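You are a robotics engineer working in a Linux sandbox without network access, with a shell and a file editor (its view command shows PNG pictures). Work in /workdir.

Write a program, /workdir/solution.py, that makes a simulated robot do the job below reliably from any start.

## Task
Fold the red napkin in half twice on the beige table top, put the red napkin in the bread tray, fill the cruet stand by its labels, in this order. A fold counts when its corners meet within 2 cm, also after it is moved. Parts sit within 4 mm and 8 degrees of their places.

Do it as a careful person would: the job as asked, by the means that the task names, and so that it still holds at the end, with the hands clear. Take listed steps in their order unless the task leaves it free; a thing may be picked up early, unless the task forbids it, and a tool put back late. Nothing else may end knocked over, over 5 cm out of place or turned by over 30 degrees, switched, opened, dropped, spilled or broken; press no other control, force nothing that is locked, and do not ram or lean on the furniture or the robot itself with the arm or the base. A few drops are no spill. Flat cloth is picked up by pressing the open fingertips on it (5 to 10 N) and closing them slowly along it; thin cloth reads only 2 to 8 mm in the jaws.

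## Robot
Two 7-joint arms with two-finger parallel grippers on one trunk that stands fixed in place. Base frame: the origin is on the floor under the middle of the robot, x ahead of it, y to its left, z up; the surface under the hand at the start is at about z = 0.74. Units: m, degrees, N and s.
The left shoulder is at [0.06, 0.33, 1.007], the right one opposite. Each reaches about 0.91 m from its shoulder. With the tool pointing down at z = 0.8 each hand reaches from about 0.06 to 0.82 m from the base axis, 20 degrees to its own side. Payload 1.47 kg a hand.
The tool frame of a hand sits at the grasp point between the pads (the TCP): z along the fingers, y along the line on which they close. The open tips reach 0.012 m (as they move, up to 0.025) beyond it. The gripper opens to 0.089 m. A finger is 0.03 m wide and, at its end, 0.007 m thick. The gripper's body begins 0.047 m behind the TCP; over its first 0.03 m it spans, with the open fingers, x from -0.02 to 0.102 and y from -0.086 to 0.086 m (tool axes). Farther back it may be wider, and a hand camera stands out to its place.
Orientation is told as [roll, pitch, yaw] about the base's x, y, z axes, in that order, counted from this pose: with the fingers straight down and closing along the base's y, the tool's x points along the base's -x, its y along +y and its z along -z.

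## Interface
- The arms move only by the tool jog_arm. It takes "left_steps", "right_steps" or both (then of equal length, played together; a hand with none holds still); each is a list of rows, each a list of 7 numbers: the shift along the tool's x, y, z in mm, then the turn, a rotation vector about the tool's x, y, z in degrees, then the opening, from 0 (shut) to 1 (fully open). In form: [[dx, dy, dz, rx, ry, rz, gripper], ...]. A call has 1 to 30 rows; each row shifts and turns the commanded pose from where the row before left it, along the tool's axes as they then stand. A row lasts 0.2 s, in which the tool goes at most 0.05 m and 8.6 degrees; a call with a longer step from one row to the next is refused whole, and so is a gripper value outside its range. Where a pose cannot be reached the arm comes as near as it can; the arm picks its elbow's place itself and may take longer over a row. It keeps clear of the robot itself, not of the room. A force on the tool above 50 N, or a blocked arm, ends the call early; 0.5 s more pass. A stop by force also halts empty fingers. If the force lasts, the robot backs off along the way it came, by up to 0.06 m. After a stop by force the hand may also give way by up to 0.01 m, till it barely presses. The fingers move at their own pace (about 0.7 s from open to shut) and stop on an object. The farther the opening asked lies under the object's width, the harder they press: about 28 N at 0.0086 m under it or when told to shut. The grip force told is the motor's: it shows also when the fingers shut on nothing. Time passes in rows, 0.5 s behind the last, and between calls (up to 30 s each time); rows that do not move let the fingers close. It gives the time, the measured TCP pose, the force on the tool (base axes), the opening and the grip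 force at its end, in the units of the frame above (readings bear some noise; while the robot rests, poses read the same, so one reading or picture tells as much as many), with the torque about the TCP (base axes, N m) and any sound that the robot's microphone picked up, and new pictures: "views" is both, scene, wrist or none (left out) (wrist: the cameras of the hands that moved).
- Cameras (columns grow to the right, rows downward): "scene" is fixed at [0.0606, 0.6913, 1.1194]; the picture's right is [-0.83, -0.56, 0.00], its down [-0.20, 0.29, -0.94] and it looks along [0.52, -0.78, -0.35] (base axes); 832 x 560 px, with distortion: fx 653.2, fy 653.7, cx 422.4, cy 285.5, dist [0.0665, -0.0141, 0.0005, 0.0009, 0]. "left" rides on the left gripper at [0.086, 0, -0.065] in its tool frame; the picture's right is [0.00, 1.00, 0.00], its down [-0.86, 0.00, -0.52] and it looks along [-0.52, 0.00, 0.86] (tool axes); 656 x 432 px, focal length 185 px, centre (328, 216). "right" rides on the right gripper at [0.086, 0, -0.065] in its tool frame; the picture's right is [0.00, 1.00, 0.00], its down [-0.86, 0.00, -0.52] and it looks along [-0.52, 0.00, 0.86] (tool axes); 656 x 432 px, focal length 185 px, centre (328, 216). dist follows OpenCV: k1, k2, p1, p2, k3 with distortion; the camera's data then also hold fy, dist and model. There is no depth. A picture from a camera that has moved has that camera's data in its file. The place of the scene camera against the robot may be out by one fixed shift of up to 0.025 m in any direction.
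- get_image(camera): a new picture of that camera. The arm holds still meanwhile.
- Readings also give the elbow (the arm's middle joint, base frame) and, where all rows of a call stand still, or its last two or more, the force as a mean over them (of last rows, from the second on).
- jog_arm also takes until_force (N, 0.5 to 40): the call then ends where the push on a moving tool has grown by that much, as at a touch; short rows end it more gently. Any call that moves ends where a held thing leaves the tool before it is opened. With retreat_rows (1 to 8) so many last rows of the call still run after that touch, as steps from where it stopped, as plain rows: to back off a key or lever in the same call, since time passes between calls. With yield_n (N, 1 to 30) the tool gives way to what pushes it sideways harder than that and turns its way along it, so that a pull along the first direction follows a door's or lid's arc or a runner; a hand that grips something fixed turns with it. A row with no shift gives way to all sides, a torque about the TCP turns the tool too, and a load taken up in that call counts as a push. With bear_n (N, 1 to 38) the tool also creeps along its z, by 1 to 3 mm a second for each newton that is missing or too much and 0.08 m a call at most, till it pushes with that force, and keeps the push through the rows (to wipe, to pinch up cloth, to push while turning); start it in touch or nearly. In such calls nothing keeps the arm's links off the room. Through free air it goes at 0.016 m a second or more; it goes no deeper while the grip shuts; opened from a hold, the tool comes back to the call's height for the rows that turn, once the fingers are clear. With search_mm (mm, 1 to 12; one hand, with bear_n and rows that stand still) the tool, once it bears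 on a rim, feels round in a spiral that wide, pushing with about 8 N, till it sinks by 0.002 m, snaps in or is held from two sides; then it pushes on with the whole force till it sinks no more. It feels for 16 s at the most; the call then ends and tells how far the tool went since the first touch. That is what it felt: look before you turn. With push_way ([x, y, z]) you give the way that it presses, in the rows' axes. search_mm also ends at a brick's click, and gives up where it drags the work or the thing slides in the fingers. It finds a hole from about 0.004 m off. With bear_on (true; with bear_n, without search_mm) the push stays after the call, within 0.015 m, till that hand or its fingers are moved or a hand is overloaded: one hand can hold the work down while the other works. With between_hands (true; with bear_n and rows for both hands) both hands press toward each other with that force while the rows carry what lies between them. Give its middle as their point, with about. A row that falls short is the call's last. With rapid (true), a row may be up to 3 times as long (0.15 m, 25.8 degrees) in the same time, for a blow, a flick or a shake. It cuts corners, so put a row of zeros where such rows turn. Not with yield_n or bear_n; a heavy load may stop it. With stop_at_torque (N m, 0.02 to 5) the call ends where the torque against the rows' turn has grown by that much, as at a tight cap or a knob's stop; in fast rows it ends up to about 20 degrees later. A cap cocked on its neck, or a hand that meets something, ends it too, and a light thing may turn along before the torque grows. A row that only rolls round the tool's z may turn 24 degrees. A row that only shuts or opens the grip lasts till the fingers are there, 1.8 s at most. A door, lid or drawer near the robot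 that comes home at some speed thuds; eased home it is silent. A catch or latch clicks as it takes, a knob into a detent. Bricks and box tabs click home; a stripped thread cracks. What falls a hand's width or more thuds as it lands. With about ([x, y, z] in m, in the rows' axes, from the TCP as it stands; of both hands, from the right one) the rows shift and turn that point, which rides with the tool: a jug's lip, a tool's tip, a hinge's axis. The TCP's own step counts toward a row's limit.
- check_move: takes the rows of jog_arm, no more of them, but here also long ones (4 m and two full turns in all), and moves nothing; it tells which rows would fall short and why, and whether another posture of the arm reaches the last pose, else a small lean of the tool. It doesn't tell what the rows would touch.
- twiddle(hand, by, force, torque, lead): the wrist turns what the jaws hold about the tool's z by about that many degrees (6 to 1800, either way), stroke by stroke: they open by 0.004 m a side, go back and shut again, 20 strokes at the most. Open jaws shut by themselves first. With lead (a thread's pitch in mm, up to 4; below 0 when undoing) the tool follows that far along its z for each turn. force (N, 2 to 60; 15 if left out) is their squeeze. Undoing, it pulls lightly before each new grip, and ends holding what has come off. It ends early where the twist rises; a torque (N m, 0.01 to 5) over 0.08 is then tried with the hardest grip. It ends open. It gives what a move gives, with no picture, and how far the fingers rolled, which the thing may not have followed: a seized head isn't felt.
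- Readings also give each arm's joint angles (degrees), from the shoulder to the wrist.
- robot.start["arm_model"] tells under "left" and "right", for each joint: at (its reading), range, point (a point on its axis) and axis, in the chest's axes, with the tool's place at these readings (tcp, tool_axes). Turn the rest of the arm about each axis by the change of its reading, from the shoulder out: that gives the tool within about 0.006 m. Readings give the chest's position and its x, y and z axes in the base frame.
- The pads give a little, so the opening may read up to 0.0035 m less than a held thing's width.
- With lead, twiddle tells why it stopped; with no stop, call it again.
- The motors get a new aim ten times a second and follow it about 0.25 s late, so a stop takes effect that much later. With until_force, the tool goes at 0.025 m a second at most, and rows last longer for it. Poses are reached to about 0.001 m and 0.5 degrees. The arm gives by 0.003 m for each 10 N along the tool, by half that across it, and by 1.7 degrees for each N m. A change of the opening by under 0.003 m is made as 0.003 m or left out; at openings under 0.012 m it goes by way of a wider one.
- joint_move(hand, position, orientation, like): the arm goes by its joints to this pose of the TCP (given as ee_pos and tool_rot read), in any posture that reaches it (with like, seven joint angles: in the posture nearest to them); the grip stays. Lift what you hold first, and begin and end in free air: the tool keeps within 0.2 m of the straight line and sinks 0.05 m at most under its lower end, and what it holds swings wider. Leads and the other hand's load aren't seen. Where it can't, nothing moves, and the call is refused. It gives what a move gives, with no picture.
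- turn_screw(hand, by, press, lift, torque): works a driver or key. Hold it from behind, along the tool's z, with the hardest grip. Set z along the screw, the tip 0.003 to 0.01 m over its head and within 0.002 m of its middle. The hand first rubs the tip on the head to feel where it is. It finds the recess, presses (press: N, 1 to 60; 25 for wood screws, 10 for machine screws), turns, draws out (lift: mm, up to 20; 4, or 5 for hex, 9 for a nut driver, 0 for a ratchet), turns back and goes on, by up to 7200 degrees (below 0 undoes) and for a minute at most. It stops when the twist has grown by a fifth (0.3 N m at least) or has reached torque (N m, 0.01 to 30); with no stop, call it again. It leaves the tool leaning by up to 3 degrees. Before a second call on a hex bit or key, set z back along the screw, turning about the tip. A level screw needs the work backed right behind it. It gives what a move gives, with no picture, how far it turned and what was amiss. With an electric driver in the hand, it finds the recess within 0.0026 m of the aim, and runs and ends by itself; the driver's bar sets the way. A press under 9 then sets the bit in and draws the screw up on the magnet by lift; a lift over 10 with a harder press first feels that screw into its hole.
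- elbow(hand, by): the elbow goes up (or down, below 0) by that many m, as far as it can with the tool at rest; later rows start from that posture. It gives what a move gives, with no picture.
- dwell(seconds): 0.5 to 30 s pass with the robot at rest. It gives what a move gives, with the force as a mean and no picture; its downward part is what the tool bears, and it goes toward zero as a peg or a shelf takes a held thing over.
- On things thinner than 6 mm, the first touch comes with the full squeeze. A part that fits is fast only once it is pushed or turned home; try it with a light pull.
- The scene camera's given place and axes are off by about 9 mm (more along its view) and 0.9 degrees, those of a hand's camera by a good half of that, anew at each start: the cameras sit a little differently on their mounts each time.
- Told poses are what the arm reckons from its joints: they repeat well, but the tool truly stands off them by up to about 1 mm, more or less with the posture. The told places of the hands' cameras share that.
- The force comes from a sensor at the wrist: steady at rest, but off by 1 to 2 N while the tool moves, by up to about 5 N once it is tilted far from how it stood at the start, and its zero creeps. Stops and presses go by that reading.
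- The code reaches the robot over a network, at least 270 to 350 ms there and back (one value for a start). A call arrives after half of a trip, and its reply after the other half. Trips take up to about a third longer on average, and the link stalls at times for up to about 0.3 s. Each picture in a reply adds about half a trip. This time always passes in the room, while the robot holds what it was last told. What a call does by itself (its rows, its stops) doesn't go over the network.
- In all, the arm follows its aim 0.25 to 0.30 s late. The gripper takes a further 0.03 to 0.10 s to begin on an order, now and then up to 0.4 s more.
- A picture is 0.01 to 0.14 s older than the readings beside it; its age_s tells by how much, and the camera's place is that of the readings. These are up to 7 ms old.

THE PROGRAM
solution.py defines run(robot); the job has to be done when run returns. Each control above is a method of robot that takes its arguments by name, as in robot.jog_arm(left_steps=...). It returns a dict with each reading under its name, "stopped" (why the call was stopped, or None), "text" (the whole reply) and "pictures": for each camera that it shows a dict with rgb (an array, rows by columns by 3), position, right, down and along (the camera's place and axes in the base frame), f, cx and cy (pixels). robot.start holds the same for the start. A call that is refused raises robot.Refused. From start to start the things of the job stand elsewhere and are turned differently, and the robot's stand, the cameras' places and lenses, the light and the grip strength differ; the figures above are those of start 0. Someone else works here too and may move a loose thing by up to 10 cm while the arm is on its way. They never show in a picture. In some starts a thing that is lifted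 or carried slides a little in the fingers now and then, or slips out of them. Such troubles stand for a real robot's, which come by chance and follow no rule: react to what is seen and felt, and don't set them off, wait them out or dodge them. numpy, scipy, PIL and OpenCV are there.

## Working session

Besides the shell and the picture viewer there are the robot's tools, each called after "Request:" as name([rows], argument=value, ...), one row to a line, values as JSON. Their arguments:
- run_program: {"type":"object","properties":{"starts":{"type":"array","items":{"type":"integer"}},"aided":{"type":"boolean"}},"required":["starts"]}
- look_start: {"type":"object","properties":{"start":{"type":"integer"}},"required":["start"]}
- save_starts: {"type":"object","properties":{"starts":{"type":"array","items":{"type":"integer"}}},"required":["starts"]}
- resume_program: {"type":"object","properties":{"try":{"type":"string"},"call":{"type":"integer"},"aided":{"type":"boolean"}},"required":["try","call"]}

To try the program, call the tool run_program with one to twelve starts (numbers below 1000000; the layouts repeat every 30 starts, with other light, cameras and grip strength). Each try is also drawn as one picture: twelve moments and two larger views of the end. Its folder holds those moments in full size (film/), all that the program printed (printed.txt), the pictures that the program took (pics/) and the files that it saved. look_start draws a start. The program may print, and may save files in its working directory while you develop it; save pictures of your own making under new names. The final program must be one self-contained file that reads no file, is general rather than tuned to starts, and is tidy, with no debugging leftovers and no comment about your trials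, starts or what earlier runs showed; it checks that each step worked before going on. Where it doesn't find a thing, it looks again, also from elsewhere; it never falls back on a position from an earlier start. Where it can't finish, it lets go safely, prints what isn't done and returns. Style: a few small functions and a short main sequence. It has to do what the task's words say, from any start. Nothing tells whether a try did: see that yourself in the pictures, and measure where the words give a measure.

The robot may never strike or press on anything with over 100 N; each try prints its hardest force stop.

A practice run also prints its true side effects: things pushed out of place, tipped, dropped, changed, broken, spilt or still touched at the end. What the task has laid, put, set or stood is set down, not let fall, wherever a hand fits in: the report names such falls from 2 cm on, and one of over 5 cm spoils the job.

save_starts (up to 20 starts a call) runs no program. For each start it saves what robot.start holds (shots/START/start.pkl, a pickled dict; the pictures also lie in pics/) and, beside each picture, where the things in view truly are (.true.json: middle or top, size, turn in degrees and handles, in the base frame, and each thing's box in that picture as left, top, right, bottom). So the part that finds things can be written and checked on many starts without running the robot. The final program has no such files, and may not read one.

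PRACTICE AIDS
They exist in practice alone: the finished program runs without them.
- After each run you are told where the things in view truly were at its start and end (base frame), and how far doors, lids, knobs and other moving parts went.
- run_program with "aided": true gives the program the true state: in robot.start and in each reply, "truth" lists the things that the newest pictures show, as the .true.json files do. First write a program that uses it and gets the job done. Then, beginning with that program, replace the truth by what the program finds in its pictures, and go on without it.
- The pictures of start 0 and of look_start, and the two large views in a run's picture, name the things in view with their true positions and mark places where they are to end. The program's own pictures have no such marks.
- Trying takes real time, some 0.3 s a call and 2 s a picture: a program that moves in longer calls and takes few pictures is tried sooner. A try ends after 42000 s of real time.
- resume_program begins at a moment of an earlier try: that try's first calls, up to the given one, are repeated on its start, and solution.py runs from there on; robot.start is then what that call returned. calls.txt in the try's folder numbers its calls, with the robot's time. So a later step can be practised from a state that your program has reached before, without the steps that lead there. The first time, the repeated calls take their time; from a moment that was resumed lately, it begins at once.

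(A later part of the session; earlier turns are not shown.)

```bash
cd /workdir; cat src/c_find.py src/e_cruets.py
```

```text
# ---------------------------------------------------------------- finding rigid things

SHORT, TALL = 0.062, 0.095
CRUETS = {"salt": SHORT, "pepper": SHORT, "oil": TALL, "vinegar": TALL, "herbs": SHORT}
BODY_COLOURS = {"salt": (-0.14, -0.01, -0.03), "pepper": (-0.85, 0, -0.02), "oil": (-0.5, 0.13, 0.54),
                "vinegar": (-0.75, 0.17, 0.04), "herbs": (-0.68, -0.33, 0.24)}
LABEL_COLOURS = {"salt": (0.01, -0.05, -0.12), "pepper": (-0.4, -0.05, -0.14), "oil": (-0.38, 0.1, 0.78),
                 "vinegar": (-0.33, 0.09, -0.07), "herbs": (-0.18, -0.22, 0.02)}
RING_PITCH, RING_FLOOR, RING_TOP = 0.05, 0.005, 0.025


def edge_score(views, outline):
    """How well outlines follow edges in the views, from 0 to 1; outline(view) gives their points and tangents."""
    total, seen, most = 0, 0, 0
    for view in views:
        points, tangents = outline(view)
        u, v = np.moveaxis(unit(view.project(points + 0.002 * tangents) - view.project(points)), -1, 0)
        uu, uv, vv = np.moveaxis(view.sample(view.slopes, points), -1, 0)
        along = uu * u * u + 2 * uv * u * v + vv * v * v
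        rise = np.maximum(np.sqrt(np.abs(uu + vv - along)) - np.sqrt(np.abs(along)), 0)
        weight = view.sees(points)
        total, seen, most = total + (weight * rise / (rise + 0.08)).sum(-1), seen + weight.sum(-1), points.shape[-2]
    return total / np.maximum(seen, 0.8 * most * min(len(views), 2))


def refine(score, guess, steps):
    """Climb from a guess to the nearest top of score; returns the place and its score."""
    offsets = grid(*[(0, -1, 1, -2, 2)] * len(guess)) * steps
    for scale in (0.5, 0.25, 0.1):
        values = score(guess + scale * offsets)
        guess = guess + scale * offsets[values.argmax()]
    return guess, values.max()


def search(score, middle, reach, steps):
    """The best place within reach of middle, and its score."""
    places = middle + grid(*[np.arange(-r, r + s / 2, s) for r, s in zip(reach, steps)])
    values = np.concatenate([score(places[i:i + 3000]) for i in range(0, len(places), 3000)])
    return max((refine(score, place, steps) for place in places[np.argsort(-values)[:4]]), key=lambda hit: hit[1])


def placed(places, points, directions=False):
    """Points (or directions) of a thing's own frame, for the thing standing at each (x, y, turn)."""
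    turned_points = points @ turned(np.outer(places[:, 2], UP)).mT
    return turned_points if directions else turned_points + np.c_[places[:, :2], np.full(len(places), TABLE_Z)][:, None]


def segments(ends, count):
    """Points and tangents along straight lines."""
    ends = np.array(ends, float)
    points = np.linspace(ends[:, 0], ends[:, 1], count, axis=1)
    return points.reshape(-1, 3), unit(ends[:, 1] - ends[:, 0]).repeat(count, 0)


def circle(centre, radius, count):
    out = np.c_[heading(np.arange(count) * 360 / count), np.zeros(count)]
    return centre + radius * out, np.cross(UP, out)


def find_shape(views, parts, middle, reach, steps):
    """Where a thing with these outline parts stands, as (x, y, turn), and how well it fits there."""
    points, tangents = (np.concatenate(column) for column in zip(*parts))

    def score(places):
        outline = placed(places, points), placed(places, tangents, directions=True)
        return edge_score(views, lambda view: outline)

    return search(score, middle, reach, vec(steps))


def find_table(view):
    """The table's middle, from its near and left edges and the light top within them, and how well it fits there."""
    points, tangents = segments([[(-0.378, 0.34, 0), (-0.378, -0.03, 0)], [(0.1, 0.359, 0), (-0.37, 0.359, 0)]], 25)
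    within = np.concatenate([points + depth * np.cross(UP, tangents) for depth in (0.008, 0.02)])
    dark = np.clip(-2 * view.balance(vec(0.66, 0.05)).colours[..., 0] - 0.4, 0, 1) * view.clear

    def score(places):
        middles = at_height(places, TABLE_Z)[:, None]
        return edge_score([view], lambda _: (middles + points, tangents)) - 2 * view.sample(dark, middles + within).mean(1)

    return search(score, vec(0.63, 0.02), (0.14, 0.14), vec(0.003, 0.003))


def find_tray(views, middle, reach):
    sides = [[turned(turn * UP) @ (0.115, y, 0.035) for y in (-0.09, 0.09)] for turn in range(0, 360, 90)]
    return find_shape(views, [segments(sides, 8)], middle, reach, (0.005, 0.005, 3))


def tray_box(tray):
    return box(vec(tray[:2], TABLE_Z), (0.1, 0.1, 0.018), (0, 0, tray[2]), 0.018)


def slots(stand, x=0.0, z=RING_FLOOR):
    """The five places along the stand, from left to right."""
    return placed(stand[None], np.array([(x, RING_PITCH * (2 - i), z) for i in range(5)]))[0]


def find_stand(views, middle, reach):
    """The stand's middle ring and its turn, from the rims of the rings and the frames of the labels."""
    parts = []
    for y in RING_PITCH * np.arange(-2, 3):
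        parts.append(circle(vec(0, y, RING_TOP), 0.0185, 8))
        parts.append(segments([[(x, y - 0.014, 0.004), (x, y + 0.014, 0.004)] for x in (-0.0265, -0.0405)], 2))
        parts.append(segments([[(-0.03, y + s, 0.004), (-0.037, y + s, 0.004)] for s in (-0.022, 0.022)], 2))
    return find_shape(views, parts, middle, reach, (0.003, 0.003, 1.5))


def read_labels(views, stand):
    """Which ring belongs to each cruet, from the colours of the labels."""
    points = slots(stand, -0.0335, 0.004)[:, None] + np.outer(np.linspace(-0.017, 0.017, 9), vec(heading(stand[2] + 90), 0))
    seen = np.concatenate([view.sees(points) for view in views], 1)
    colours = np.concatenate([view.sample(view.colours, points) for view in views], 1)
    misfit = [(likeness(colours, colour) * seen).sum(1) / np.maximum(seen.sum(1), 1) for colour in LABEL_COLOURS.values()]
    return dict(zip(LABEL_COLOURS, linear_sum_assignment(misfit, maximize=True)[1]))


def likeness(colours, colour):
    return np.exp(-0.5 * norm((colours - colour) / (vec(0.33, 0.07, 0.09) + vec(0, 0.2, 0.2) * np.abs(colour))) ** 2)


def cap_outline(feet, height, wider=0.0):
    """Points and tangents round the caps of cruets that stand with their feet at these points."""
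    points, tangents = circle((height - 0.0045) * UP, (0.0135 if height == SHORT else 0.0085) + wider, 12)
    return feet[:, None] + points, tangents


def cap_contrast(view, feet, height, margin):
    """How much cooler in colour than its surroundings the place of each cap is, from -1 to 1."""
    inner, outer = (view.sample(view.warmth, cap_outline(feet, height, wider)[0]) for wider in (-margin, margin))
    return np.tanh((outer - inner) / 0.12).mean(1)


def cap_fit(view, feet, height):
    """How well a cap seen from close by fits at each place."""
    rim, beside = (edge_score([view], lambda _: cap_outline(feet, height, wider)) for wider in (0, 0.003))
    return cap_contrast(view, feet, height, 0.0015) + rim - 0.5 * beside


def cruet_signs(views, feet, name):
    """How well the cap, the sides and the colour of a cruet show at each place; near views count most."""
    values, weights, height = [], [], CRUETS[name]
    for view in views:
        towards = unit(view.position - feet - 0.04 * UP) * (1, 1, 0)
        levels, across = np.outer(vec(0.28, 0.43, 0.58) * height, UP), 0.0155 * np.cross(UP, unit(towards))
        front = (feet + 0.014 * unit(towards))[:, None] + levels
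        sides = np.concatenate([(feet + side * across)[:, None] + levels for side in (-1, 1)], 1)
        values.append([cap_contrast(view, feet, height, 0.003), edge_score([view], lambda _: (sides, UP)),
                       likeness(view.sample(view.colours, front), BODY_COLOURS[name]).mean(1)])
        slant = view.sees(front).all(1) * np.clip(4 * norm(towards) - 0.5, 0, 1)
        weights.append(np.minimum(0.33 / norm(view.position - feet), 1) ** 2
                       * [view.sees(cap_outline(feet, height, 0.003)[0]).all(1), slant, slant])
    return (np.array(values) * weights).sum(0) / np.maximum(np.sum(weights, 0), 1)


def find_cruets(views, table, stand, rings, tray):
    """The feet of the cruets that stand upright on the table or, partly hidden, in the stand."""
    feet = at_height(table + grid(np.arange(-0.37, 0.22, 0.004), np.arange(-0.35, 0.355, 0.004)), TABLE_Z)
    free = (norm(feet[:, None] - slots(stand)).min(1) > 0.032) & (distance_to(feet + 0.018 * UP, [tray_box(tray)]) > 0.004)
    feet = np.concatenate([feet[free], slots(stand)])
    scores, found = {}, {}
    for name in CRUETS:
        cap, sides, colour = cruet_signs(views, feet, name)
        scores[name] = (1.3 * cap + 0.55 * sides + 0.4 * colour) * np.minimum(colour + 0.6, 1)
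        scores[name][rings[name] - 5] += 0.21
    while scores:
        name = max(scores, key=lambda name: scores[name].max())
        score = scores.pop(name)
        log('  cruet', name, feet[score.argmax()], round(score.max(), 2))
        if score.max() > 0.75:
            found[name] = feet[score.argmax()]
            scores = {other: score * (norm(feet - found[name]) > 0.028) for other, score in scores.items()}
    return found


# ---------------------------------------------------------------- the scene

class Scene:
    """Where things were last seen: the stand and the tray as (x, y, turn), the cruets by their feet."""

    def __init__(self, views, table):
        self.table, self.spread = table, spread_place(table)
        for reach in (0.03, 0.12):
            self.stand, stand_fit = find_stand(views, vec(table + (0.05, 0.03), 0), (reach, reach, 8))
            if stand_fit > 0.42:
                break
        self.tray, tray_fit = find_tray(views, vec(table + (-0.19, -0.15), 0), (0.1, 0.12, 45))
        self.tray[2] = wrap(self.tray[2], 0, 90)
        self.rings = read_labels(views, self.stand)
        self.cruets = find_cruets(views, table, self.stand, self.rings, self.tray)
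        self.cloth = cloth_box(views, table)
        self.sure = stand_fit > 0.35 and tray_fit > 0.4
        log('SCENE', self.stand, round(stand_fit, 2), self.tray, round(tray_fit, 2), list(map(int, self.rings.values()))); compare(self)

    def slot(self, name):
        return slots(self.stand)[self.rings[name]]

    def waiting(self):
        """The cruets that are not in their rings."""
        return [name for name in CRUETS if name not in self.cruets or norm(self.cruets[name] - self.slot(name)) > 0.02]

    def obstacles(self, *but):
        things = {name: box(foot, (0.004, 0.004, CRUETS[name] - 0.01), rounding=0.013) for name, foot in self.cruets.items()}
        things["rings"] = box(vec(self.stand[:2], TABLE_Z), (0.022, 0.122, RING_TOP), (0, 0, self.stand[2]))
        things["plate"] = box(slots(self.stand, -0.009, 0)[2], (0.034, 0.128, 0.004), (0, 0, self.stand[2]))
        things["tray"] = tray_box(self.tray)
        return furniture(self.table) + [thing for name, thing in things.items() if name not in but]


def find_bearings(rig):
    """Calibrate both hands' cameras and find the table."""
    first = {hand: rig.robot.start["pictures"][hand] for hand in HANDS}
    for y in (0.22, 0.3, 0.14):
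        rig.travel("left", vec(0.4, y, 1.1, 90, 0, 0))
        rig.mounts["left"] = calibrate([first["left"], rig.picture("left")], rig.pose("left")[:3], rig.tool("left"))
        table, fit = find_table(rig.look("left"))
        log('TABLE', table, round(fit, 2), TRUTH.get('beige table top', {}).get('top'))
        if fit > 0.45:
            break
    else:
        raise Failed("the table is not in sight")
    rig.table = table
    rig.travel("right", vec(rig.table + (-0.07, 0), 1.0, -90, 0, 0))
    rig.mounts["right"] = calibrate([first["right"], rig.picture("right")], rig.pose("right")[:3], rig.tool("right"))


def survey(rig):
    """Look the table over with both hands, and again from elsewhere if something is not found."""
    views = []
    rig.robot.tag = f'survey{rig.robot.calls}'
    for x, stations in ((-0.07, [(0.25, 0), (0.12, -0.1), (0, -0.19)]), (-0.17, [(0.05, -0.15), (0.25, 0.03)])):
        for station in stations:
            poses = {hand: arm.in_reach(vec(rig.table + (x, y), 1.0, 90 * arm.sign, 0, 0))
                     for (hand, arm), y in zip(rig.arms.items(), station)}
            if not views:
                rig.travel_both(poses)
            rig.move({hand: dict(to=poses[hand], opening=OPEN) for hand in HANDS})
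            views += [rig.look(hand).balance(rig.table) for hand in HANDS]
        scene = Scene(views, rig.table)
        if scene.sure and len(scene.cruets) == len(CRUETS):
            break
    if not scene.sure:
        raise Failed("the cruet stand or the bread tray is not in sight")
    return scene


# ---------------------------------------------------------------- moving cruets

GRIP_HEIGHT, LOOK_Z, TRAVEL_Z, WIDE, LOOSE = 0.047, 0.87, 0.93, 0.046, 0.040
Carry = namedtuple("Carry", "merit name hand tilt posture pick_spin place_spin")


def hold_pose(foot, spin, tilt):
    """Hand poses that hold an upright cruet with its foot at this point."""
    spin = np.asarray(spin)[..., None]
    pose = np.concatenate([foot + 0 * spin, spin, tilt * heading(spin[..., 0])], -1)
    pose[..., :3] += GRIP_HEIGHT * UP - 0.008 * tool_axes(pose)[..., 2]
    return pose


def holds_at(arm, foot, tilt, opening, boxes):
    """Spins for holding a cruet there, and by spin and elbow swing their merits and the postures above."""
    offsets, swings = np.arange(-135, 136, 15), [0] if arm.sign > 0 else [0, -20, -40]
    spins, (offset, swing) = bearing(foot[:2] - arm.shoulder[:2]) + offsets, grid(offsets, swings).T
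    poses = hold_pose(foot, spins.repeat(len(swings)), tilt)
    (low, low_ok), (high, high_ok) = (arm.inverse(poses + rise * np.eye(6)[2], swing) for rise in (0, TRAVEL_Z - poses[0, 2]))
    room = arm.clearance(np.linspace(low, high, 4).reshape(-1, 7), opening, boxes).reshape(4, -1).min(0)
    merit = np.minimum(room, 0.015) - 1e-4 * abs(tilt) - 1e-5 * np.abs(offset) - 3e-5 * np.abs(swing)
    return spins, np.where(low_ok & high_ok, merit, -1).reshape(len(spins), -1), high.reshape(len(spins), -1, 7)


def plan_carry(rig, scene, name, source, target):
    """The roomiest way for one hand to take a cruet from source to target."""
    plans, boxes = [Carry(-1, name, *[None] * 5)], scene.obstacles(name, "rings", "plate")
    for (hand, arm), tilt in itertools.product(rig.arms.items(), (0, 15, 28, 40)):
        if norm(np.array([source, target])[:, :2] - arm.shoulder[:2]).max() < 0.73 + 0.004 * tilt and max(plan.merit for plan in plans) < 0.014 - 1e-4 * tilt:
            pick_spins, pick, postures = holds_at(arm, source, tilt, WIDE, boxes)
            place_spins, place, _ = holds_at(arm, target, tilt, LOOSE, boxes)
            turn = np.abs(pick_spins[:, None] - place_spins)[..., None]
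            merits = (0.9 * np.minimum(pick[:, None], place) + 0.1 * np.maximum(pick[:, None], place)
                      - 1e-5 * turn - 5e-4 * np.maximum(turn * tilt / 40 - 70, 0))
            i, j, swing = np.unravel_index(merits.argmax(), merits.shape)
            plans.append(Carry(merits.max(), name, hand, tilt, postures[i, swing], pick_spins[i], place_spins[j]))
    return max(plans, key=lambda plan: plan.merit)


def plan_parking(rig, scene, name, near, suits):
    """A plan and a target for moving a cruet to a free place that suits, as near to a point as may be."""
    spots = at_height(scene.table + grid(np.arange(-0.335, 0.09, 0.02), np.arange(-0.32, 0.33, 0.02)), TABLE_Z)
    spots = spots[suits(spots)]
    liking = np.minimum(distance_to(spots + 0.015 * UP, scene.obstacles(name) + scene.cloth), 0.055) - 0.04 * norm(spots - near)
    options = []
    while len(options) < 6 and not any(plan.merit > 0.005 for plan, _ in options):
        spot = spots[liking.argmax()]
        options.append((plan_carry(rig, scene, name, scene.cruets[name], spot), spot))
        liking[norm(spots - spot) < 0.05] = -1
    return max(options, key=lambda option: option[0].merit)


def low_way(arm, scene, plan, source, target, spins):
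    """Hand poses that carry a cruet from source to target, round or just over what stands between."""
    share, lifts = np.linspace(0, 1, 14)[:, None], vec(0.016, 0.042, 0.055, 0.085, 0.115)
    bends = at_height(grid(*[np.arange(-0.6, 0.61, 0.15)] * 2), 0)[:, None]
    tracks = source + share * (target - source) + share * (1 - share) * bends
    feet = tracks + lifts[:, None, None, None] * UP
    poses = hold_pose(feet, np.linspace(*spins, 14) + 0 * feet[..., 0], plan.tilt)
    boxes = scene.obstacles(plan.name) + scene.cloth
    room = np.minimum(room_for(*hand_balls(poses[..., :3], tool_axes(poses), 0.032), boxes),
                      room_for(feet[..., None, :] + np.outer((0.01, 0.04), UP), 0.019, boxes))
    level = maximum_filter1d(np.argmax((room > 0.006) | (lifts == lifts[-1])[:, None, None], 0), 3)
    off_table = (np.abs(tracks - vec(scene.table, TABLE_Z)) > (0.35, 0.34, 1)).any((1, 2))
    cost = (norm(np.diff(tracks, axis=1)) * (0.02 + lifts[level[:, 1:]])).sum(1) + off_table
    ways = [poses[level[k], k, range(14)] for k in np.argsort(cost)[:20]] + [poses[-1, len(bends) // 2]]
    for way in ways:
        joints, reached = arm.inverse(way, plan.posture[2])
        if reached.all() and arm.clearance(joints, 0.032, furniture(scene.table)).min() > 0:
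            break
    log('  way', (way[:, 2] - TABLE_Z - GRIP_HEIGHT).round(2))
    return way


def holding(rig, hand):
    return 0.026 < rig.width(hand) < 0.036


def pick_up(rig, scene, plan):
    """Take a close look at a cruet and grip it; returns its foot, or None if it is not there."""
    hand, foot = plan.hand, scene.cruets[plan.name]
    rig.go_to(hand, plan.posture)
    rig.move({hand: dict(to=hold_pose(foot, plan.pick_spin, plan.tilt), z=LOOK_Z, opening=OPEN)})
    rig.robot.tag = plan.name + '-low'
    view = rig.look(hand)
    place, fit = search(lambda places: cap_fit(view, at_height(places, foot[2]), CRUETS[plan.name]),
                        foot[:2], (0.01, 0.01), vec(0.002, 0.002))
    log('  low', round(fit, 2), err(plan.name, place))
    if fit < 0.7:
        return None
    foot = at_height(place, foot[2])
    pose = hold_pose(foot, plan.pick_spin, plan.tilt)
    if (rig.move({hand: [dict(to=pose[:2], opening=WIDE, rows=2), dict(z=foot[2] + CRUETS[plan.name] + 0.02, rows=2)]})
            or rig.move({hand: dict(to=pose)}, until_force=4)):
        return None
    rig.move({hand: dict(opening=0)})
    return foot if holding(rig, hand) else None


def set_down(rig, hand, pose, in_ring):
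    """Lower the held cruet until it stands; where it lands on the ring's rim, lift it and try again close by."""
    if rig.pose(hand)[2] > pose[2] + 0.055:
        rig.move({hand: dict(to=pose, by=(0, 0, 0.05))}, step=0.02)
    for shift in [vec(0, 0), *0.0025 * heading(np.arange(0, 360, 60)), *0.0045 * heading(np.arange(0, 360, 45))]:
        rig.move({hand: [dict(to=pose[:2] + shift), dict(z=pose[2] - 0.008)]}, until_force=3, step=0.004)
        gap = rig.pose(hand)[2] - pose[2]
        log('  down dz', shift, round(gap, 4), rig.width(hand))
        if not (in_ring and holding(rig, hand) and 0.0145 < gap < 0.0215):
            break
        rig.move({hand: dict(by=(0, 0, 0.006))})
    return holding(rig, hand) and gap < (0.0145 if in_ring else 0.04)


def look_at_stand(rig, scene, hand):
    """Find the stand anew from close by, with the hand that is to fill it."""
    rig.travel(hand, vec(scene.stand[:2] + (-0.1, 0.04 * rig.arms[hand].sign), 0.9, 0, 12, 0))
    rig.robot.tag = 'stand'
    stand, fit = find_stand([rig.look(hand)], scene.stand, (0.015, 0.015, 6))
    log('  stand', stand, round(fit, 2), err('stand', stand[:2] - 0.009 * heading(stand[2])))
    seated = [name for name in CRUETS if name not in scene.waiting()]
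    scene.stand = stand
    scene.cruets.update({name: scene.slot(name) for name in seated})
    return fit > 0.3


def move_cruet(rig, scene, plan, spot=None):
    """Carry a cruet to a spot on the table, or else into its ring; tells whether it stands there now."""
    log('MOVE', plan.name, plan.hand, plan.tilt, round(plan.merit, 3), 'spins', round(plan.pick_spin), round(plan.place_spin), spot, 't', rig.reading['time'])
    hand, done = plan.hand, False
    rig.rest(other_hand(hand))
    if spot is None and not look_at_stand(rig, scene, hand):
        return False
    target = scene.slot(plan.name) if spot is None else spot
    if (source := pick_up(rig, scene, plan)) is not None:
        way = low_way(rig.arms[hand], scene, plan, source, target, (plan.pick_spin, plan.place_spin))
        if not rig.move({hand: [dict(to=pose) for pose in way]}, step=0.03):
            done = set_down(rig, hand, hold_pose(target, plan.place_spin, plan.tilt), spot is None)
        if not done and holding(rig, hand):
            put_back(rig, scene, plan, source)
    rig.move({hand: dict(opening=max(LOOSE, rig.width(hand)))})
    rig.move({hand: [dict(z=LOOK_Z + 0.01, rows=4), dict(z=TRAVEL_Z, opening=OPEN)]})
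    scene.cruets[plan.name] = target
    peek(rig, plan.name + '-done', hand); log('  END', done, err(plan.name, target))
    return done


def put_back(rig, scene, plan, source):
    """Return the held cruet to where it came from."""
    pose = hold_pose(source, plan.pick_spin, plan.tilt)
    log('  PUT BACK')
    here = rig.pose(plan.hand)
    way = hold_pose(np.linspace(at_height(here, TABLE_Z), source, 8) + 0.12 * UP, np.linspace(here[3], pose[3], 8), plan.tilt)
    rig.move({plan.hand: [dict(to=stop) for stop in way]}, step=0.03)
    set_down(rig, plan.hand, pose, source[2] > TABLE_Z + 0.002)


def out_of_the_way(scene, name, feet):
    """Whether a cruet there leaves room for working the napkin."""
    zone = box(vec(scene.table + (-0.17, 0.16), TABLE_Z), (0.2, 0.2, 1))
    return distance_to(feet, [zone]) > (0.03 if CRUETS[name] == SHORT else 0.08)


def make_room(rig, scene):
    """Set aside the cruets that stand where the napkin is to be folded."""
    for _ in range(8):
        options = [plan_parking(rig, scene, name, foot, lambda spots: out_of_the_way(scene, name, spots + (-0.003, 0.025, 0)))
                   for name, foot in scene.cruets.items() if not out_of_the_way(scene, name, foot)]
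        plan, spot = max(options, key=lambda option: option[0].merit, default=(None, None))
        if plan is None or plan.merit < -0.004:
            break
        if not move_cruet(rig, scene, plan, spot):
            scene = survey(rig)
    return scene


def next_carry(rig, scene, relayed):
    """The next cruet to move, the short ones first; one that no hand can bring to its ring goes to a spot in front."""
    options, front = [], vec(scene.stand[:2] - (0.15, 0), TABLE_Z)
    for name in sorted((name for name in scene.waiting() if name in scene.cruets), key=CRUETS.get):
        options.append((plan_carry(rig, scene, name, scene.cruets[name], scene.slot(name)), None))
        if options[-1][0].merit < 0 and name not in relayed:
            options.append(plan_parking(rig, scene, name, front, lambda spots: spots[:, 0] < scene.stand[0] - 0.08))
        if options[-1][0].merit > 0:
            break
    plan, spot = max(options, key=lambda option: option[0].merit, default=(None, None))
    if plan is None or plan.merit < -0.025:
        raise Failed("out of sight or reach: " + ", ".join(scene.waiting()))
    return plan, spot


def fill_stand(rig):
    """Put each cruet in the ring with its label, and check the stand with a last survey."""
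    scene, relayed, setbacks = survey(rig), [], 0
    while scene.waiting():
        if setbacks > 6:
            raise Failed("not in the stand: " + ", ".join(scene.waiting()))
        plan, spot = next_carry(rig, scene, relayed)
        done = move_cruet(rig, scene, plan, spot)
        if done and spot is not None:
            relayed.append(plan.name)
        if not done or not scene.waiting():
            scene, setbacks = survey(rig), setbacks + 1
```

```bash
cd /workdir; cat w/h1.py; python3 w/h1.py '033*' | grep -v -E "nudged|hem0|hem1|PIN|GRAZE" | cut -c1-150 | head -120; ls w/ | tr '\n' ' '
```

```text
import sys,glob,re,numpy as np,ast
np.set_printoptions(precision=0,suppress=True,linewidth=200)
def f(a): return re.sub(r'\[ +','[',re.sub(r'(\d)\. *',r'\1 ',str(a))).replace(' ]',']')
for r in sorted(glob.glob('runs/'+sys.argv[1])):
    out=[];prev=None;g=''
    for l in open(r+'/log.txt'):
        l=l.rstrip()
        if l.startswith('ROUND'): p=l.split(); out.append(f'{"" if p[1]!="0" else chr(10)+"  "}R{p[1]}:{float(p[5]):.2f}')
        if l.startswith('TOUCH'): out.append(l)
        if l.startswith('HEMGAPS'): out.append(l)
        if l.startswith('  GRAZE'): g='dz'+l.split()[3]+' Fz'+re.search(r'F \[.*?, .*?, (.*?)\]',l).group(1)
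        if l.startswith('  PIN'): g='dz'+l.split()[2]
        if 'Error' in l or 'Failed:' in l: out.append(l[:80])
        if 'STOP' in l and 'as was asked' not in l: out.append(l[:90])
        m=re.match(r'ST (\w+) (\d+) (\[\[.*?\]\]) ?(.*)',l)
        if not m: continue
        tag,mm,c,rest=m.groups(); c=np.array(ast.literal_eval(c))[:,:2]
        if tag=='hem0': prev=c; continue
        if tag=='hem1':
            t=int(rest[-1]); b={0:1,3:2}[t]; out.append(f'\n    hem {rest} {g}: T-B {f(prev[t]-prev[b])} dT{f(c[t]-prev[t])} dB{f(c[b]-prev[b])}')
        elif tag=='nudged': out.append(f'\n       nudge {rest.rsplit(" ",1)[0]} {g}: moved '+''.join(f(x) for x in c-prev)+f' -> {mm}')
        elif tag in ('over','laid','hang','laidout') and len(sys.argv)<3: out.append(f'{tag}{mm}'+(' '+rest if rest else ''))
        else: out.append(f'\n    {tag}({mm}) '+''.join(f(x-c[1]) for x in c[[0,2,3]])+' '+rest)
        prev=c
    print(r[5:],' '.join(out))
033_start722 
  R0:0.22 R1:0.34 R2:0.66 R3:0.99 R4:1.00 RF1:0.50 HEMGAPS [0.009 0.001] 
    F2(33) [-1 -1][-7 30][-23 1]  
       nudge G 4 [-6.0, 16.0] dz0.8 Fz-0.2: moved [-9 19][-8 18][-11 16][-7 14] -> 33 
       nudge G 3 [-6.0, 12.0] dz1.3 Fz2.9: moved [-5 13][-6 12][-8 13][-7 12] -> 33 
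       nudge G 6 [-6.0, 12.0] dz-0.3 Fz0.0: moved [-1 1][0 0][0 0][0 0] -> 33 TOUCH table 1.1 [-0.6, -0.2, 2.9] 
    slid(32) [-2 1][-7 30][-24 2]  
    gripped(32) [-9 4][-7 31][-24 3] ('along', 0.03, 0.011) 0.0015 over32 laid28 stroke True 
    tray(28) [-17 17][-3 29][-11 24]  
       nudge P 2.5 [8.0, 0.0] dz2.7: moved [7 0][-1 -1][1 1][1 1] -> 30 TOUCH traycloth 3.2 [0.2, -0.8, 2.4] 
    grippedT(31) [-17 16][-3 31][-10 25] ('along', 0.04, 0.011) 0.0084 hang167 laidout121 
    out(121) [83 38][-20 88][67 101]  
  R0:0.16 R1:0.33 R2:0.60 R3:0.70 R4:0.88 <run_path>.Failed: wall cap
033_start723 
  R0:0.19 R1:0.56 R2:0.98 
    hem G 1.5 [9.0, 4.0] 3 dz0.1 Fz0.8: T-B [-9 -8] dT[4 3] dB[5 2] 
    hem G 2.5 [9.0, 4.0] 3 dz-0.6 Fz-0.1: T-B [-10 -7] dT[2 1] dB[0 1] RF1:0.50 HEMGAPS [-0.002  0.006] 
    F2(22) [-18 -8][-2 -10][-9 -13]  
       nudge G 3 [11.0, 2.0] dz0.9 Fz2.2: moved [9 2][9 2][9 3][9 1] -> 20 
       nudge G 6 [10.0, 1.0] dz-0.5 Fz-0.3: moved [3 0][0 0][0 0][0 0] -> 18 
       nudge P 2.5 [6.0, 0.0] dz2.9: moved [6 -1][1 -1][0 -1][1 0] -> 16 TOUCH table 0.7 [-0.7, 0.7, 2.3] 
    slid(16) [-10 -9][-2 -10][-8 -14]  
    gripped(15) [-11 -9][0 -9][-7 -14] ('along', 0.04, 0.006) 0.0017 over34 laid32 stroke True 
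    tray(32) [-25 -19][-1 -9][-15 -6]  
       nudge G 1.5 [19.0, 14.0] dz2.1 Fz1.9: moved [19 15][19 12][19 13][18 13] -> 30 
       nudge P 5.5 [16.0, 0.0] dz24.5: moved [-2 -2][-2 -2][-3 -2][-2 -2] -> 30 
       nudge G 4.5 [18.0, 12.0] dz0.0 Fz-0.2: moved [14 10][2 2][3 2][3 2] -> 16 TOUCH traycloth 2.6 [0.5, -0.3, 2.0] 
    grippedT(23) [-22 -9][-1 -9][-15 -6] ('along', 0.04, 0.011) 0.002 hang193 laidout114 
    out(119) [59 -39][-33 29][16 -21]  
  R0:0.16 R1:0.22 R2:0.33 R3:0.56 R4:0.76 <run_path>.Failed: wall cap
033_start725 
  R0:0.28 R1:0.55 R2:0.94 R2s:1.00 R3:1.04 
    hem G 0.5 [4.0, 9.0] 3 dz2.0 Fz5.0: T-B [-5 -13] dT[6 10] dB[5 9] 
    hem G 1.5 [4.0, 8.0] 3 dz1.1 Fz2.4: T-B [-4 -12] dT[4 9] dB[4 9] RF1:0.52 HEMGAPS [0.012 0.006] RF1:0.51 HEMGAPS [0.049 0.008] 
  R0:0.51 R1:0.42 R2:0.43 R3:0.94 R3s:0.95 R4:0.95 R5:0.96 R5s:0.99 R6:1.03 
    hem G 2.5 [14.0, 43.0] 0 dz0.4 Fz0.7: T-B [-15 -52] dT[8 36] dB[3 32] 
    hem G 0.5 [10.0, 44.0] 0 dz1.2 Fz3.6: T-B [-10 -48] dT[6 45] dB[-11 19] RF1:0.50 HEMGAPS [0.044 0.024] 
  R0:0.50 <run_path>.Failed: wall cap
033_start727 
  R0:0.21 R1:0.48 R2:0.97 R3:1.00 
  R0:0.88 R1:0.88 R2:0.89 R3:0.99 R3s:1.00 
    hem G 2.5 [-1.0, 45.0] 3 dz0.1 Fz0.0: T-B [1 -51] dT[1 45] dB[11 43] 
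    hem G 0.5 [9.0, 44.0] 3 dz1.9 Fz1.8: T-B [-9 -49] dT[11 46] dB[18 44] RF1:0.49 HEMGAPS [ 0.028 -0.002] 
    F2(60) [-7 -7][7 -14][-3 -60]  
       nudge P 5.5 [5.0, 0.0] dz2.6: moved [3 -1][1 0][0 -2][-1 -1] -> 61 
       nudge G 4.5 [4.0, -23.0] dz0.1 Fz0.4: moved [4 -19][7 -23][5 -23][1 -22] -> 62 
       nudge G 4 [4.0, -26.0] dz0.4 Fz0.3: moved [9 -27][8 -26][6 -27][0 -25] -> 62 TOUCH table 1.7 [-0.1, 1.1, 2.4]   #211 t463.0 STOP stopped in row
    slid(62) [-4 -7][7 -16][-2 -62]  
    gripped(63) [-9 -5][8 -17][-4 -63] ('along', 0.04, 0.006) 0.0019 over52 laid67 stroke True 
    tray(69) [-57 23][2 -13][-61 -28]  
       nudge G 3 [29.0, -20.0] dz1.5 Fz1.7: moved [33 -16][4 -16][2 -11][18 -16] -> 56 
       nudge G 6 [17.0, -31.0] dz0.4 Fz-0.1: moved [23 -30][0 -20][-2 -19][10 -25] -> 60 
       nudge G 2.5 [-2.0, -30.0] dz2.1 Fz2.7: moved [3 -27][0 -30][-7 -34][-1 -25] -> 60 
       nudge G 1.5 [-5.0, -30.0] dz2.5 Fz3.2: moved [-6 -45][0 -30][-2 -30][1 -24] -> 47 TOUCH traycloth 5.2 [0.8, 0.7, 2.7] 
    grippedT(62) [-25 45][-10 -9][-44 -13] ('along', 0.04, 0.011) 0.0024 hang98 laidout62 
    out(60) [-27 54][16 11][-31 31]  
       nudge P 5.5 [34.0, 0.0] dz0.5: moved [12 2][0 0][1 0][3 -2] -> 57 
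       nudge G 4.5 [18.0, -30.0] dz-0.1 Fz1.1: moved [20 -30][14 -25][15 -30][18 -30] -> 53 
       nudge P 4 [18.0, 0.0] dz0.9: moved [15 -1][6 -1][5 -1][10 -3] -> 51 
    gripped(62) [-9 61][18 5][-19 25] ('along', 0.04, 0.011) 0.0061 over70 laid152 stroke True 
    tray(149) [-84 123][-7 21][-46 35]  
  R0:0.22 <run_path>.Failed: wall cap
033_start728 
  R0:0.21 R1:0.45 R2:0.56 R3:0.77 R4:0.99 
    hem G 0.5 [-3.0, 45.0] 3 dz2.0 Fz4.4: T-B [4 -59] dT[1 44] dB[9 44] 
    hem G 1.5 [4.0, 45.0] 3 dz1.2 Fz2.5: T-B [-4 -59] dT[6 44] dB[14 44] RF1:0.47 HEMGAPS [ 0.034 -0.001] 
  R0:0.47 R1:0.36 R2:0.52 R3:0.49 R4:0.64 R5:0.95 R6:0.96 
    hem G 2.5 [-6.0, 45.0] 3 dz0.1 Fz3.3: T-B [6 -51] dT[-3 48] dB[5 48] 
    hem G 0.5 [3.0, 45.0] 3 dz2.1 Fz5.3: T-B [-2 -51] dT[4 46] dB[12 45] RF1:0.51 HEMGAPS [0.025 0.01 ] 
    F2(40) [-9 -6][-2 2][-34 14]  
       nudge G 4.5 [2.0, 13.0] dz0.1 Fz0.5: moved [4 15][4 12][-1 11][1 11] -> 40 
       nudge G 4 [3.0, 10.0] dz0.0 Fz1.3: moved [1 9][2 10][2 10][2 9] -> 39 
       nudge G 3 [3.0, 9.0] dz0.9 Fz2.9: moved [1 8][1 9][2 8][1 9] -> 39 TOUCH table 0.8 [-0.9, 0.6, 2.1] 
    slid(39) [-11 -2][-7 2][-36 15]  
    gripped(38) [-15 -1][-6 3][-34 16] ('along', 0.04, 0.011) 0.0019 over54 laid54 stroke True 
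    tray(54) [-25 7][27 -4][-4 -13]  
       nudge G 6 [34.0, -10.0] dz0.2 Fz-0.5: moved [8 -4][2 -1][1 0][0 0] -> 48 
       nudge P 2.5 [36.0, 0.0] dz2.5: moved [28 -3][25 -3][9 -1][21 -4] -> 35 
       nudge G 1.5 [19.0, -11.0] dz2.2 Fz3.3: moved [14 -12][10 -10][0 -1][8 -8] -> 29 TOUCH traycloth 2.9 [-0.2, 0.9, 2.3] 
    grippedT(27) [-19 5][0 5][-13 -14] ('along', 0.04, 0.011) 0.0019 hang152 laidout78 
    out(80) [24 72][-43 49][15 48]  <run_path>.Failed: wall cap
033_start729 
  R0:0.32 R1:0.33 R2:0.37 R3:0.55 R4:0.49 R5:0.64 R6:1.03 
    hem G 1.5 [5.0, -7.0] 0 dz0.9 Fz2.2: T-B [-5 4] dT[3 -6] dB[5 -5] 
    hem G 2.5 [6.0, -7.0] 0 dz-0.2 Fz1.7: T-B [-7 3] dT[5 -6] dB[5 -7] 
    hem G 0.5 [-3.0, 45.0] 3 dz3.2 Fz5.0: T-B [3 -57] dT[0 46] dB[9 46] 
    hem G 1.5 [5.0, 45.0] 3 dz1.8 Fz3.7: T-B [-6 -57] dT[7 47] dB[15 44] RF1:0.53 HEMGAPS [0.032 0.   ] 
  R0:0.53 R1:0.46 R2:0.57 R3:1.02 
    hem G 2.5 [0.0, 27.0] 0 dz0.4 Fz0.7: T-B [0 -31] dT[-2 26] dB[-5 25] 
    hem G 0.5 [-4.0, 25.0] 0 dz1.7 Fz2.4: T-B [3 -30] dT[-5 26] dB[-8 26] 
    hem G 1.5 [-1.0, 26.0] 3 dz2.1 Fz2.7: T-B [1 -30] dT[0 27] dB[2 27] 
    hem G 2.5 [1.0, 26.0] 3 dz1.1 Fz3.7: T-B [-1 -30] dT[2 26] dB[4 25] RF1:0.53 HEMGAPS [0.05  0.006] 
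  R0:0.53 R1:1.00 <run_path>.Failed: wall cap
033_start731 
  R0:0.21 R1:0.53 R2:0.99 
    hem G 0.5 [4.0, 12.0] 0 dz1.2 Fz3.2: T-B [-4 -16] dT[3 10] dB[1 11] 
    hem G 1.5 [2.0, 13.0] 0 dz0.5 Fz1.8: T-B [-2 -17] dT[0 13] dB[0 9] 
    hem G 2.5 [25.0, -0.0] 3 dz0.6 Fz0.7: T-B [-25 -3] dT[10 -2] dB[10 -5] 
    hem G 0.5 [25.0, -4.0] 3 dz2.1 Fz4.8: T-B [-25 0] dT[9 3] dB[8 -2] RF1:0.50 HEMGAPS [0.007 0.007] RF1:0.50 HEMGAPS [-0.006  0.002] 
  R0:0.50 R1:0.46 R2:0.38 R3:0.82 R4:1.02 RF1:0.53 HEMGAPS [0.008 0.006] RF1:0.51 HEMGAPS [0.007 0.007] 
  R0:0.50 R1:0.44 <run_path>.Failed: wall cap
033_start733 
  R0:0.20 R1:0.28   #60 t132.1 STOP stopped in row 9 (left hand): the held thing left the tool; the commande R2:0.30 R3:0.40 R4:0.60 R5:0.72 R6:1.02 
    hem G 2.5 [7.0, 9.0] 3 dz0.4 Fz0.7: T-B [-7 -13] dT[5 9] dB[6 7] 
    hem G 0.5 [8.0, 8.0] 3 dz2.0 Fz6.3: T-B [-8 -11] dT[3 5] dB[4 6] RF1:0.51 HEMGAPS [0.008 0.003] RF1:0.51 HEMGAPS [0.01  0.004] 
  R0:0.51 R1:0.47 R2:0.53 R3:0.54 R4:0.81 <run_path>.Failed: wall cap
033_start735 
  R0:0.20 R1:0.32 R2:0.34 R3:0.34 R4:0.34 R5:0.35 R6:0.35 R7:0.35 R8:0.35 R9:0.35 R10:0.34 R11:0.77 R12:1.03 
    hem G 1.5 [7.0, 5.0] 3 dz1.7 Fz2.1: T-B [-7 -9] dT[5 5] dB[5 3] RF1:0.51 HEMGAPS [0.007 0.006] 
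    F2(30) [0 -19][16 -25][4 -21]  
       nudge G 4.5 [9.0, 7.0] dz0.4 Fz0.4: moved [3 5][1 1][2 1][2 1] -> 31 
       nudge P 4 [6.0, 0.0] dz1.4: moved [1 -1][0 0][0 -1][-1 -1] -> 31 TOUCH table 0.6 [0.8, 1.5, 3.0] 
    slid(31) [1 -16][16 -26][4 -21]  
    gripped(31) [-7 -15][18 -25][6 -22] ('along', 0.04, 0.006) 0.0015 over37 laid49 stroke True 
    tray(50) [-35 -12][13 -25][-2 -24]  
       nudge G 3 [35.0, -1.0] dz1.2 Fz3.2: moved [30 1][37 -8][24 -8][36 -6] -> 48 
       nudge G 6 [34.0, -10.0] dz0.0 Fz1.0: moved [27 -11][0 -4][0 -1][2 -1] -> 33 TOUCH traycloth 3.0 [-0.1, 0.4, 3.0] 
    grippedT(35) [-31 -10][0 -24][-4 -21] ('along', 0.04, 0.011) 0.0029 hang105 laidout131 
    out(132) [-70 72][0 0][-30 -53]  
  R0:0.19 <run_path>.Failed: wall cap
a.jpg a.png b.jpg c1.py c2.py c3.py c4.py cal.py cl.py dv.py e1.py e2.py e3.py e4.py e5.py e6.py e7.py e8.py ed.py edges.pkl f1.py f2.py f3.py f4.py f_cloth_026.py f_cloth_027.py f_cloth_drape.py f_cloth_mid.py f_cloth_old.py g1.py g2.py g3.py g4.py g5.py g6.py g7.py g8.py g9.py h1.py k1.py k2.py k3.py k4.py k5.py kin0.py lay.py lg.sh lib0.py lib1.py map.py mc.py n1.py n2.py n3.py n4.py n5.py n6.py n7.log n7.py n8.py n9.py outlines.pkl q1.py q2.py q3.py q4.py q5.py q6.py r1.py r2.py r3.py r4.py r5.py rounds.pkl s1.py s2.py sc0.jpg sc15.jpg sheet.py show.sh src_before_030 src_before_cruets state_105.pkl state_109.pkl state_128.pkl state_135.pkl state_139.pkl state_15.pkl state_158.pkl state_165.pkl state_169.pkl state_19.pkl state_195.pkl state_2.pkl state_248.pkl state_255.pkl state_259.pkl state_278.pkl state_285.pkl state_289.pkl state_308.pkl state_315.pkl state_319.pkl state_338.pkl state_345.pkl state_349.pkl state_368.pkl state_375.pkl state_379.pkl state_38.pkl state_398.pkl state_405.pkl state_409.pkl state_428.pkl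 state_435.pkl state_439.pkl state_45.pkl state_458.pkl state_465.pkl state_469.pkl state_49.pkl state_68.pkl state_75.pkl state_79.pkl state_8.pkl state_98.pkl sum.py t1.py t2.py v1.py v10.py v11.py v12.py v13.py v14.py v15.py v16.py v2.py v3.py v4.py v5.py v6.py v7.py v8.py v9.py view.py x1.py x2.py x3.py x4.py x5.py x6.py x7.py x8.py 
```

View /workdir/start0/pics/000_scene.png

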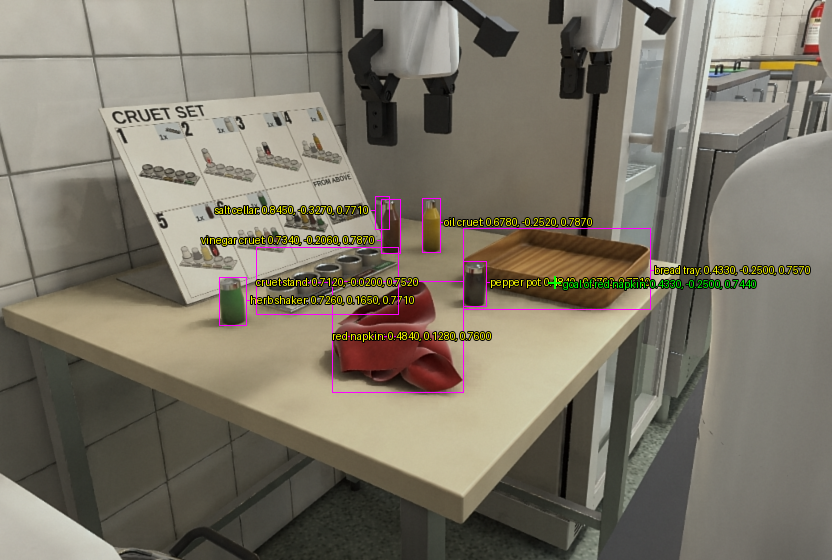

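```bash
cd /workdir; diff src_032/f_cloth.py src/f_cloth.py; cat w/q1.py; ls runs/033_start728 | tr '\n' ' ' | cut -c1-2500; python3 w/g9.py layA,inspect '032*' | cut -c1-170 | head -50
```

```text
10,14c10,11
< def hold_poses(rig, holds, place, z, line, roll=0):
<     """Poses for the holds; roll points the fingers to the right of their line, about their tips."""
<     aside, rolled = heading(line - 90), FINGERTIP * (heading(roll) - (1, 0))
<     return {hand: rig.arms[hand].in_reach(vec(place + offset * heading(line) - rolled[1] * aside, z + rolled[0],
<                                               line + spin, lean * heading(line) + roll * aside))
---
> def hold_poses(rig, holds, place, z, line):
>     return {hand: rig.arms[hand].in_reach(vec(place + offset * heading(line), z, line + spin, lean * heading(line)))
88a86,93
> def graze(rig, hand, pose, shift):
>     """Draw the top layer along with the shut fingertips, which stay at the pose's height, just off the table."""
>     rig.move({hand: [dict(to=pose, by=(0, 0, 0.035), opening=0.004), dict(rows=1), dict(to=pose, by=(0, 0, 0.008))]})
>     rig.move({hand: [dict(to=pose, rows=2), dict(rows=2)]})
>     log('  GRAZE', hand, 'dz', round(1000 * (rig.pose(hand)[2] - pose[2]), 1), 'F', rig.reading[hand + '_wrist_force'], pose.round(3))
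>     rig.move({hand: [dict(by=vec(shift, 0), rows=norm(shift) / 0.006), dict(rows=2), dict(by=(0, 0, 0.04), rows=2)]})
> 
> 
100,101c105,106
<     """Take the held cloth through (place, height, line, rows) stops, each with a roll if need be."""
<     poses = [(hold_poses(rig, holds, place, z, line, *roll), rows) for place, z, line, rows, *roll in stops]
---
>     """Take the held cloth through (place, height, line, rows) stops."""
>     poses = [(hold_poses(rig, holds, place, z, line), rows) for place, z, line, rows in stops]
270c275,276
< FLAP, HEM_MARGINS = 0.036, {"left": 0.006, "right": 0.011}
---
> FLAP, HEM_MARGINS = 0.036, {"left": 0.006, "right": 0.007}
> LANDING = [(0.19, 0.14, 2), (0.14, 0.125, 2), (0.085, 0.085, 3), (0.015, 0.02, 5), (0, 0.006, 2)]
345c351
<     place = targets.mean(0) - 0.0045 * heading(line) - (FLAP + 0.005) * side * heading(line - 90)
---
>     place = targets.mean(0) - (0.008 if way[1] > 0 else 0.0045) * heading(line) - (FLAP + 0.005) * side * heading(line - 90)
363c369
<     return napkin.crossings(near + ((hem.min() + hem.max()) / 2 + 0.0045) * along, hem_way)
---
>     return napkin.crossings(near + ((hem.min() + hem.max()) / 2 + 0.006) * along, hem_way)
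401,405c407,409
<     for name in VAR['landings']:
<         stops = LANDINGS[name]
<         hoist(rig, holds, (line, line), end + stops[0][0] * along, PINCH_Z + 0.17)
<         carry(rig, holds, [(end + ahead * along, PINCH_Z + height, line, rows, roll) for ahead, height, rows, roll in stops])
<         peek(rig, 'lay' + name, 'left')
---
>     hoist(rig, holds, (line, line), end + 0.21 * along, PINCH_Z + 0.17)
>     carry(rig, holds, [(end + ahead * along, PINCH_Z + height, line, rows) for ahead, height, rows in LANDING])
>     peek(rig, 'layA', 'left')
exec(open('w/dv.py').read())
import sys
ims=[];lab=[]
crop=[int(x) for x in sys.argv[3].split(',')] if sys.argv[3]!='-' else None
for pat in sys.argv[4:]:
  for f in sorted(glob.glob('runs/'+pat)):
    im=pickle.load(open(f,'rb'))['pic']['rgb'][...,::-1]; ims.append(im); lab.append(f.split('start')[1].replace('shot_','')[:-4])
sheet(ims,'w/a.jpg',int(sys.argv[1]),float(sys.argv[2]),crop=crop,labels=lab)
calls.txt film film.png log.txt pics printed.txt shot_002_left_cal.pkl shot_003_left_cal.pkl shot_005_right_cal.pkl shot_008_left_survey5.pkl shot_009_right_survey5.pkl shot_011_left_survey5.pkl shot_012_right_survey5.pkl shot_014_left_survey5.pkl shot_015_right_survey5.pkl shot_019_left_herbs-low.pkl shot_027_left_herbs-done.pkl shot_031_left_look0.pkl shot_032_right_look0.pkl shot_039_scene_hang.pkl shot_044_left_look1.pkl shot_045_right_look1.pkl shot_052_scene_hang.pkl shot_057_left_look2.pkl shot_058_right_look2.pkl shot_063_scene_hang.pkl shot_068_left_look3.pkl shot_069_right_look3.pkl shot_074_scene_hang.pkl shot_079_left_look4.pkl shot_080_right_look4.pkl shot_085_scene_hang.pkl shot_088_left_half.pkl shot_089_right_half.pkl shot_091_left_laid0.02.pkl shot_092_right_laid0.02.pkl shot_094_left_laid0.01.pkl shot_095_right_laid0.01.pkl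 shot_097_left_laid.pkl shot_098_right_laid.pkl shot_101_left_unironed.pkl shot_105_left_hem.pkl shot_106_right_hem.pkl shot_110_right_hem.pkl shot_111_right_hem.pkl shot_115_right_hem.pkl shot_117_left_lookF1.pkl shot_118_right_lookF1.pkl shot_120_left_hover.pkl shot_122_left_look0.pkl shot_123_right_look0.pkl shot_128_scene_hang.pkl shot_133_left_look1.pkl shot_134_right_look1.pkl shot_139_scene_hang.pkl shot_144_left_look2.pkl shot_145_right_look2.pkl shot_150_scene_hang.pkl shot_155_left_look3.pkl shot_156_right_look3.pkl shot_161_scene_hang.pkl shot_166_left_look4.pkl shot_167_right_look4.pkl shot_172_scene_hang.pkl shot_177_left_look5.pkl shot_178_right_look5.pkl shot_183_scene_hang.pkl shot_188_left_look6.pkl shot_189_right_look6.pkl shot_194_scene_hang.pkl shot_197_left_half.pkl shot_198_right_half.pkl shot_200_left_laid0.02.pkl shot_201_right_laid0.02.pkl shot_203_left_laid0.01.pkl shot_204_right_laid0.01.pkl shot_206_left_laid.pkl shot_207_right_laid.pkl shot_210_left_unironed.pkl shot_214_left_hem.pkl shot_215_right_hem.pkl shot_219_right_hem.pkl shot_220_right_hem.pkl shot_224_right_hem.pkl shot_226_left_lookF1.pkl shot_227_right_lookF1.pkl shot_229_left_hover.pkl shot_233_left_pinched.pkl shot_235_left_mid.pkl shot_236_right_mid.pkl shot_238_scene_hang.pkl shot_240_left_layA.pkl shot_246_left_closeF2.pkl shot_251_left_closeF2.pkl shot_256_left_closeF2.pkl shot_261_left_closeF2.pkl shot_266_left_top.pkl shot_270_left_top.pkl shot_272_left_slid.pkl shot_276_left_pinched.pkl shot_278_scene_over.pkl shot_280_left_laid.pkl shot_284_left_closetray.pkl shot_289_left_closetray.pkl shot_294_left_closetray.pkl shot_2

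032/690 L F1 nT-nB[3 -7] fT-fB[-16 -5] 
032/690 R F1 nT-nB[1 -10] fT-fB[-16 -26] | layA(22) [6 -18][8 -6][-5 -0] | inspect(30) [-1 -12][-13 -5][-26 3]
032/692 R F1 nT-nB[11 -11] fT-fB[-6 -2] | layA(183) [-51 144][-132 32][-64 172] 
032/692 R F1 nT-nB[16 -17] fT-fB[-1 -6] | layA(22) [-14 1][-15 -16][-22 2] | inspect(37) [10 6][-9 -5][-25 5]
032/693 L F1 nT-nB[3 -10] fT-fB[-1 -7] 
032/693 L F1 nT-nB[0 -9] fT-fB[-7 -8] | layA(26) [-14 1][3 -13][-20 -0] | inspect(38) [-12 -1][-33 -19][-24 -6]
032/695 L F1 nT-nB[5 -13] fT-fB[2 -10] | layA(18) [-14 3][-2 -9][-16 -7] | inspect(26) [-14 6][-8 -10][-24 -7]
032/698 L F1 nT-nB[-3 -17] fT-fB[4 -9] | layA(41) [-3 -1][25 -19][12 -39] | inspect(40) [-4 1][9 -20][2 -38]
032/701 R F1 nT-nB[25 -0] fT-fB[-5 -9] | layA(54) [-11 -26][-6 2][-23 21] | inspect(70) [-8 -18][-44 -1][-68 13]
032/703 R F1 nT-nB[15 -10] fT-fB[-3 -11] | layA(17) [-8 -14][5 -4][-9 2] | inspect(34) [-6 -9][-11 -5][-34 2]
032/705 L F1 nT-nB[4 -12] fT-fB[3 -22] 
032/705 L F1 nT-nB[3 -15] fT-fB[-2 -1] | layA(18) [-0 -1][-5 6][-17 -0] | inspect(18) [6 -1][1 5][-12 -2]
032/706 R F1 nT-nB[3 -14] fT-fB[-4 3] | layA(18) [-6 3][0 1][-9 -9] | inspect(45) [7 14][-31 -7][-17 -12]
032/712 L F1 nT-nB[3 -15] fT-fB[4 -5] 
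032/712 R F1 nT-nB[-11 -59] fT-fB[-8 -2]
032/713 L F1 nT-nB[-0 -12] fT-fB[5 -3] | layA(26) [-14 10][-4 -2][-24 10] | inspect(19) [7 11][-4 -0][-9 11]
```

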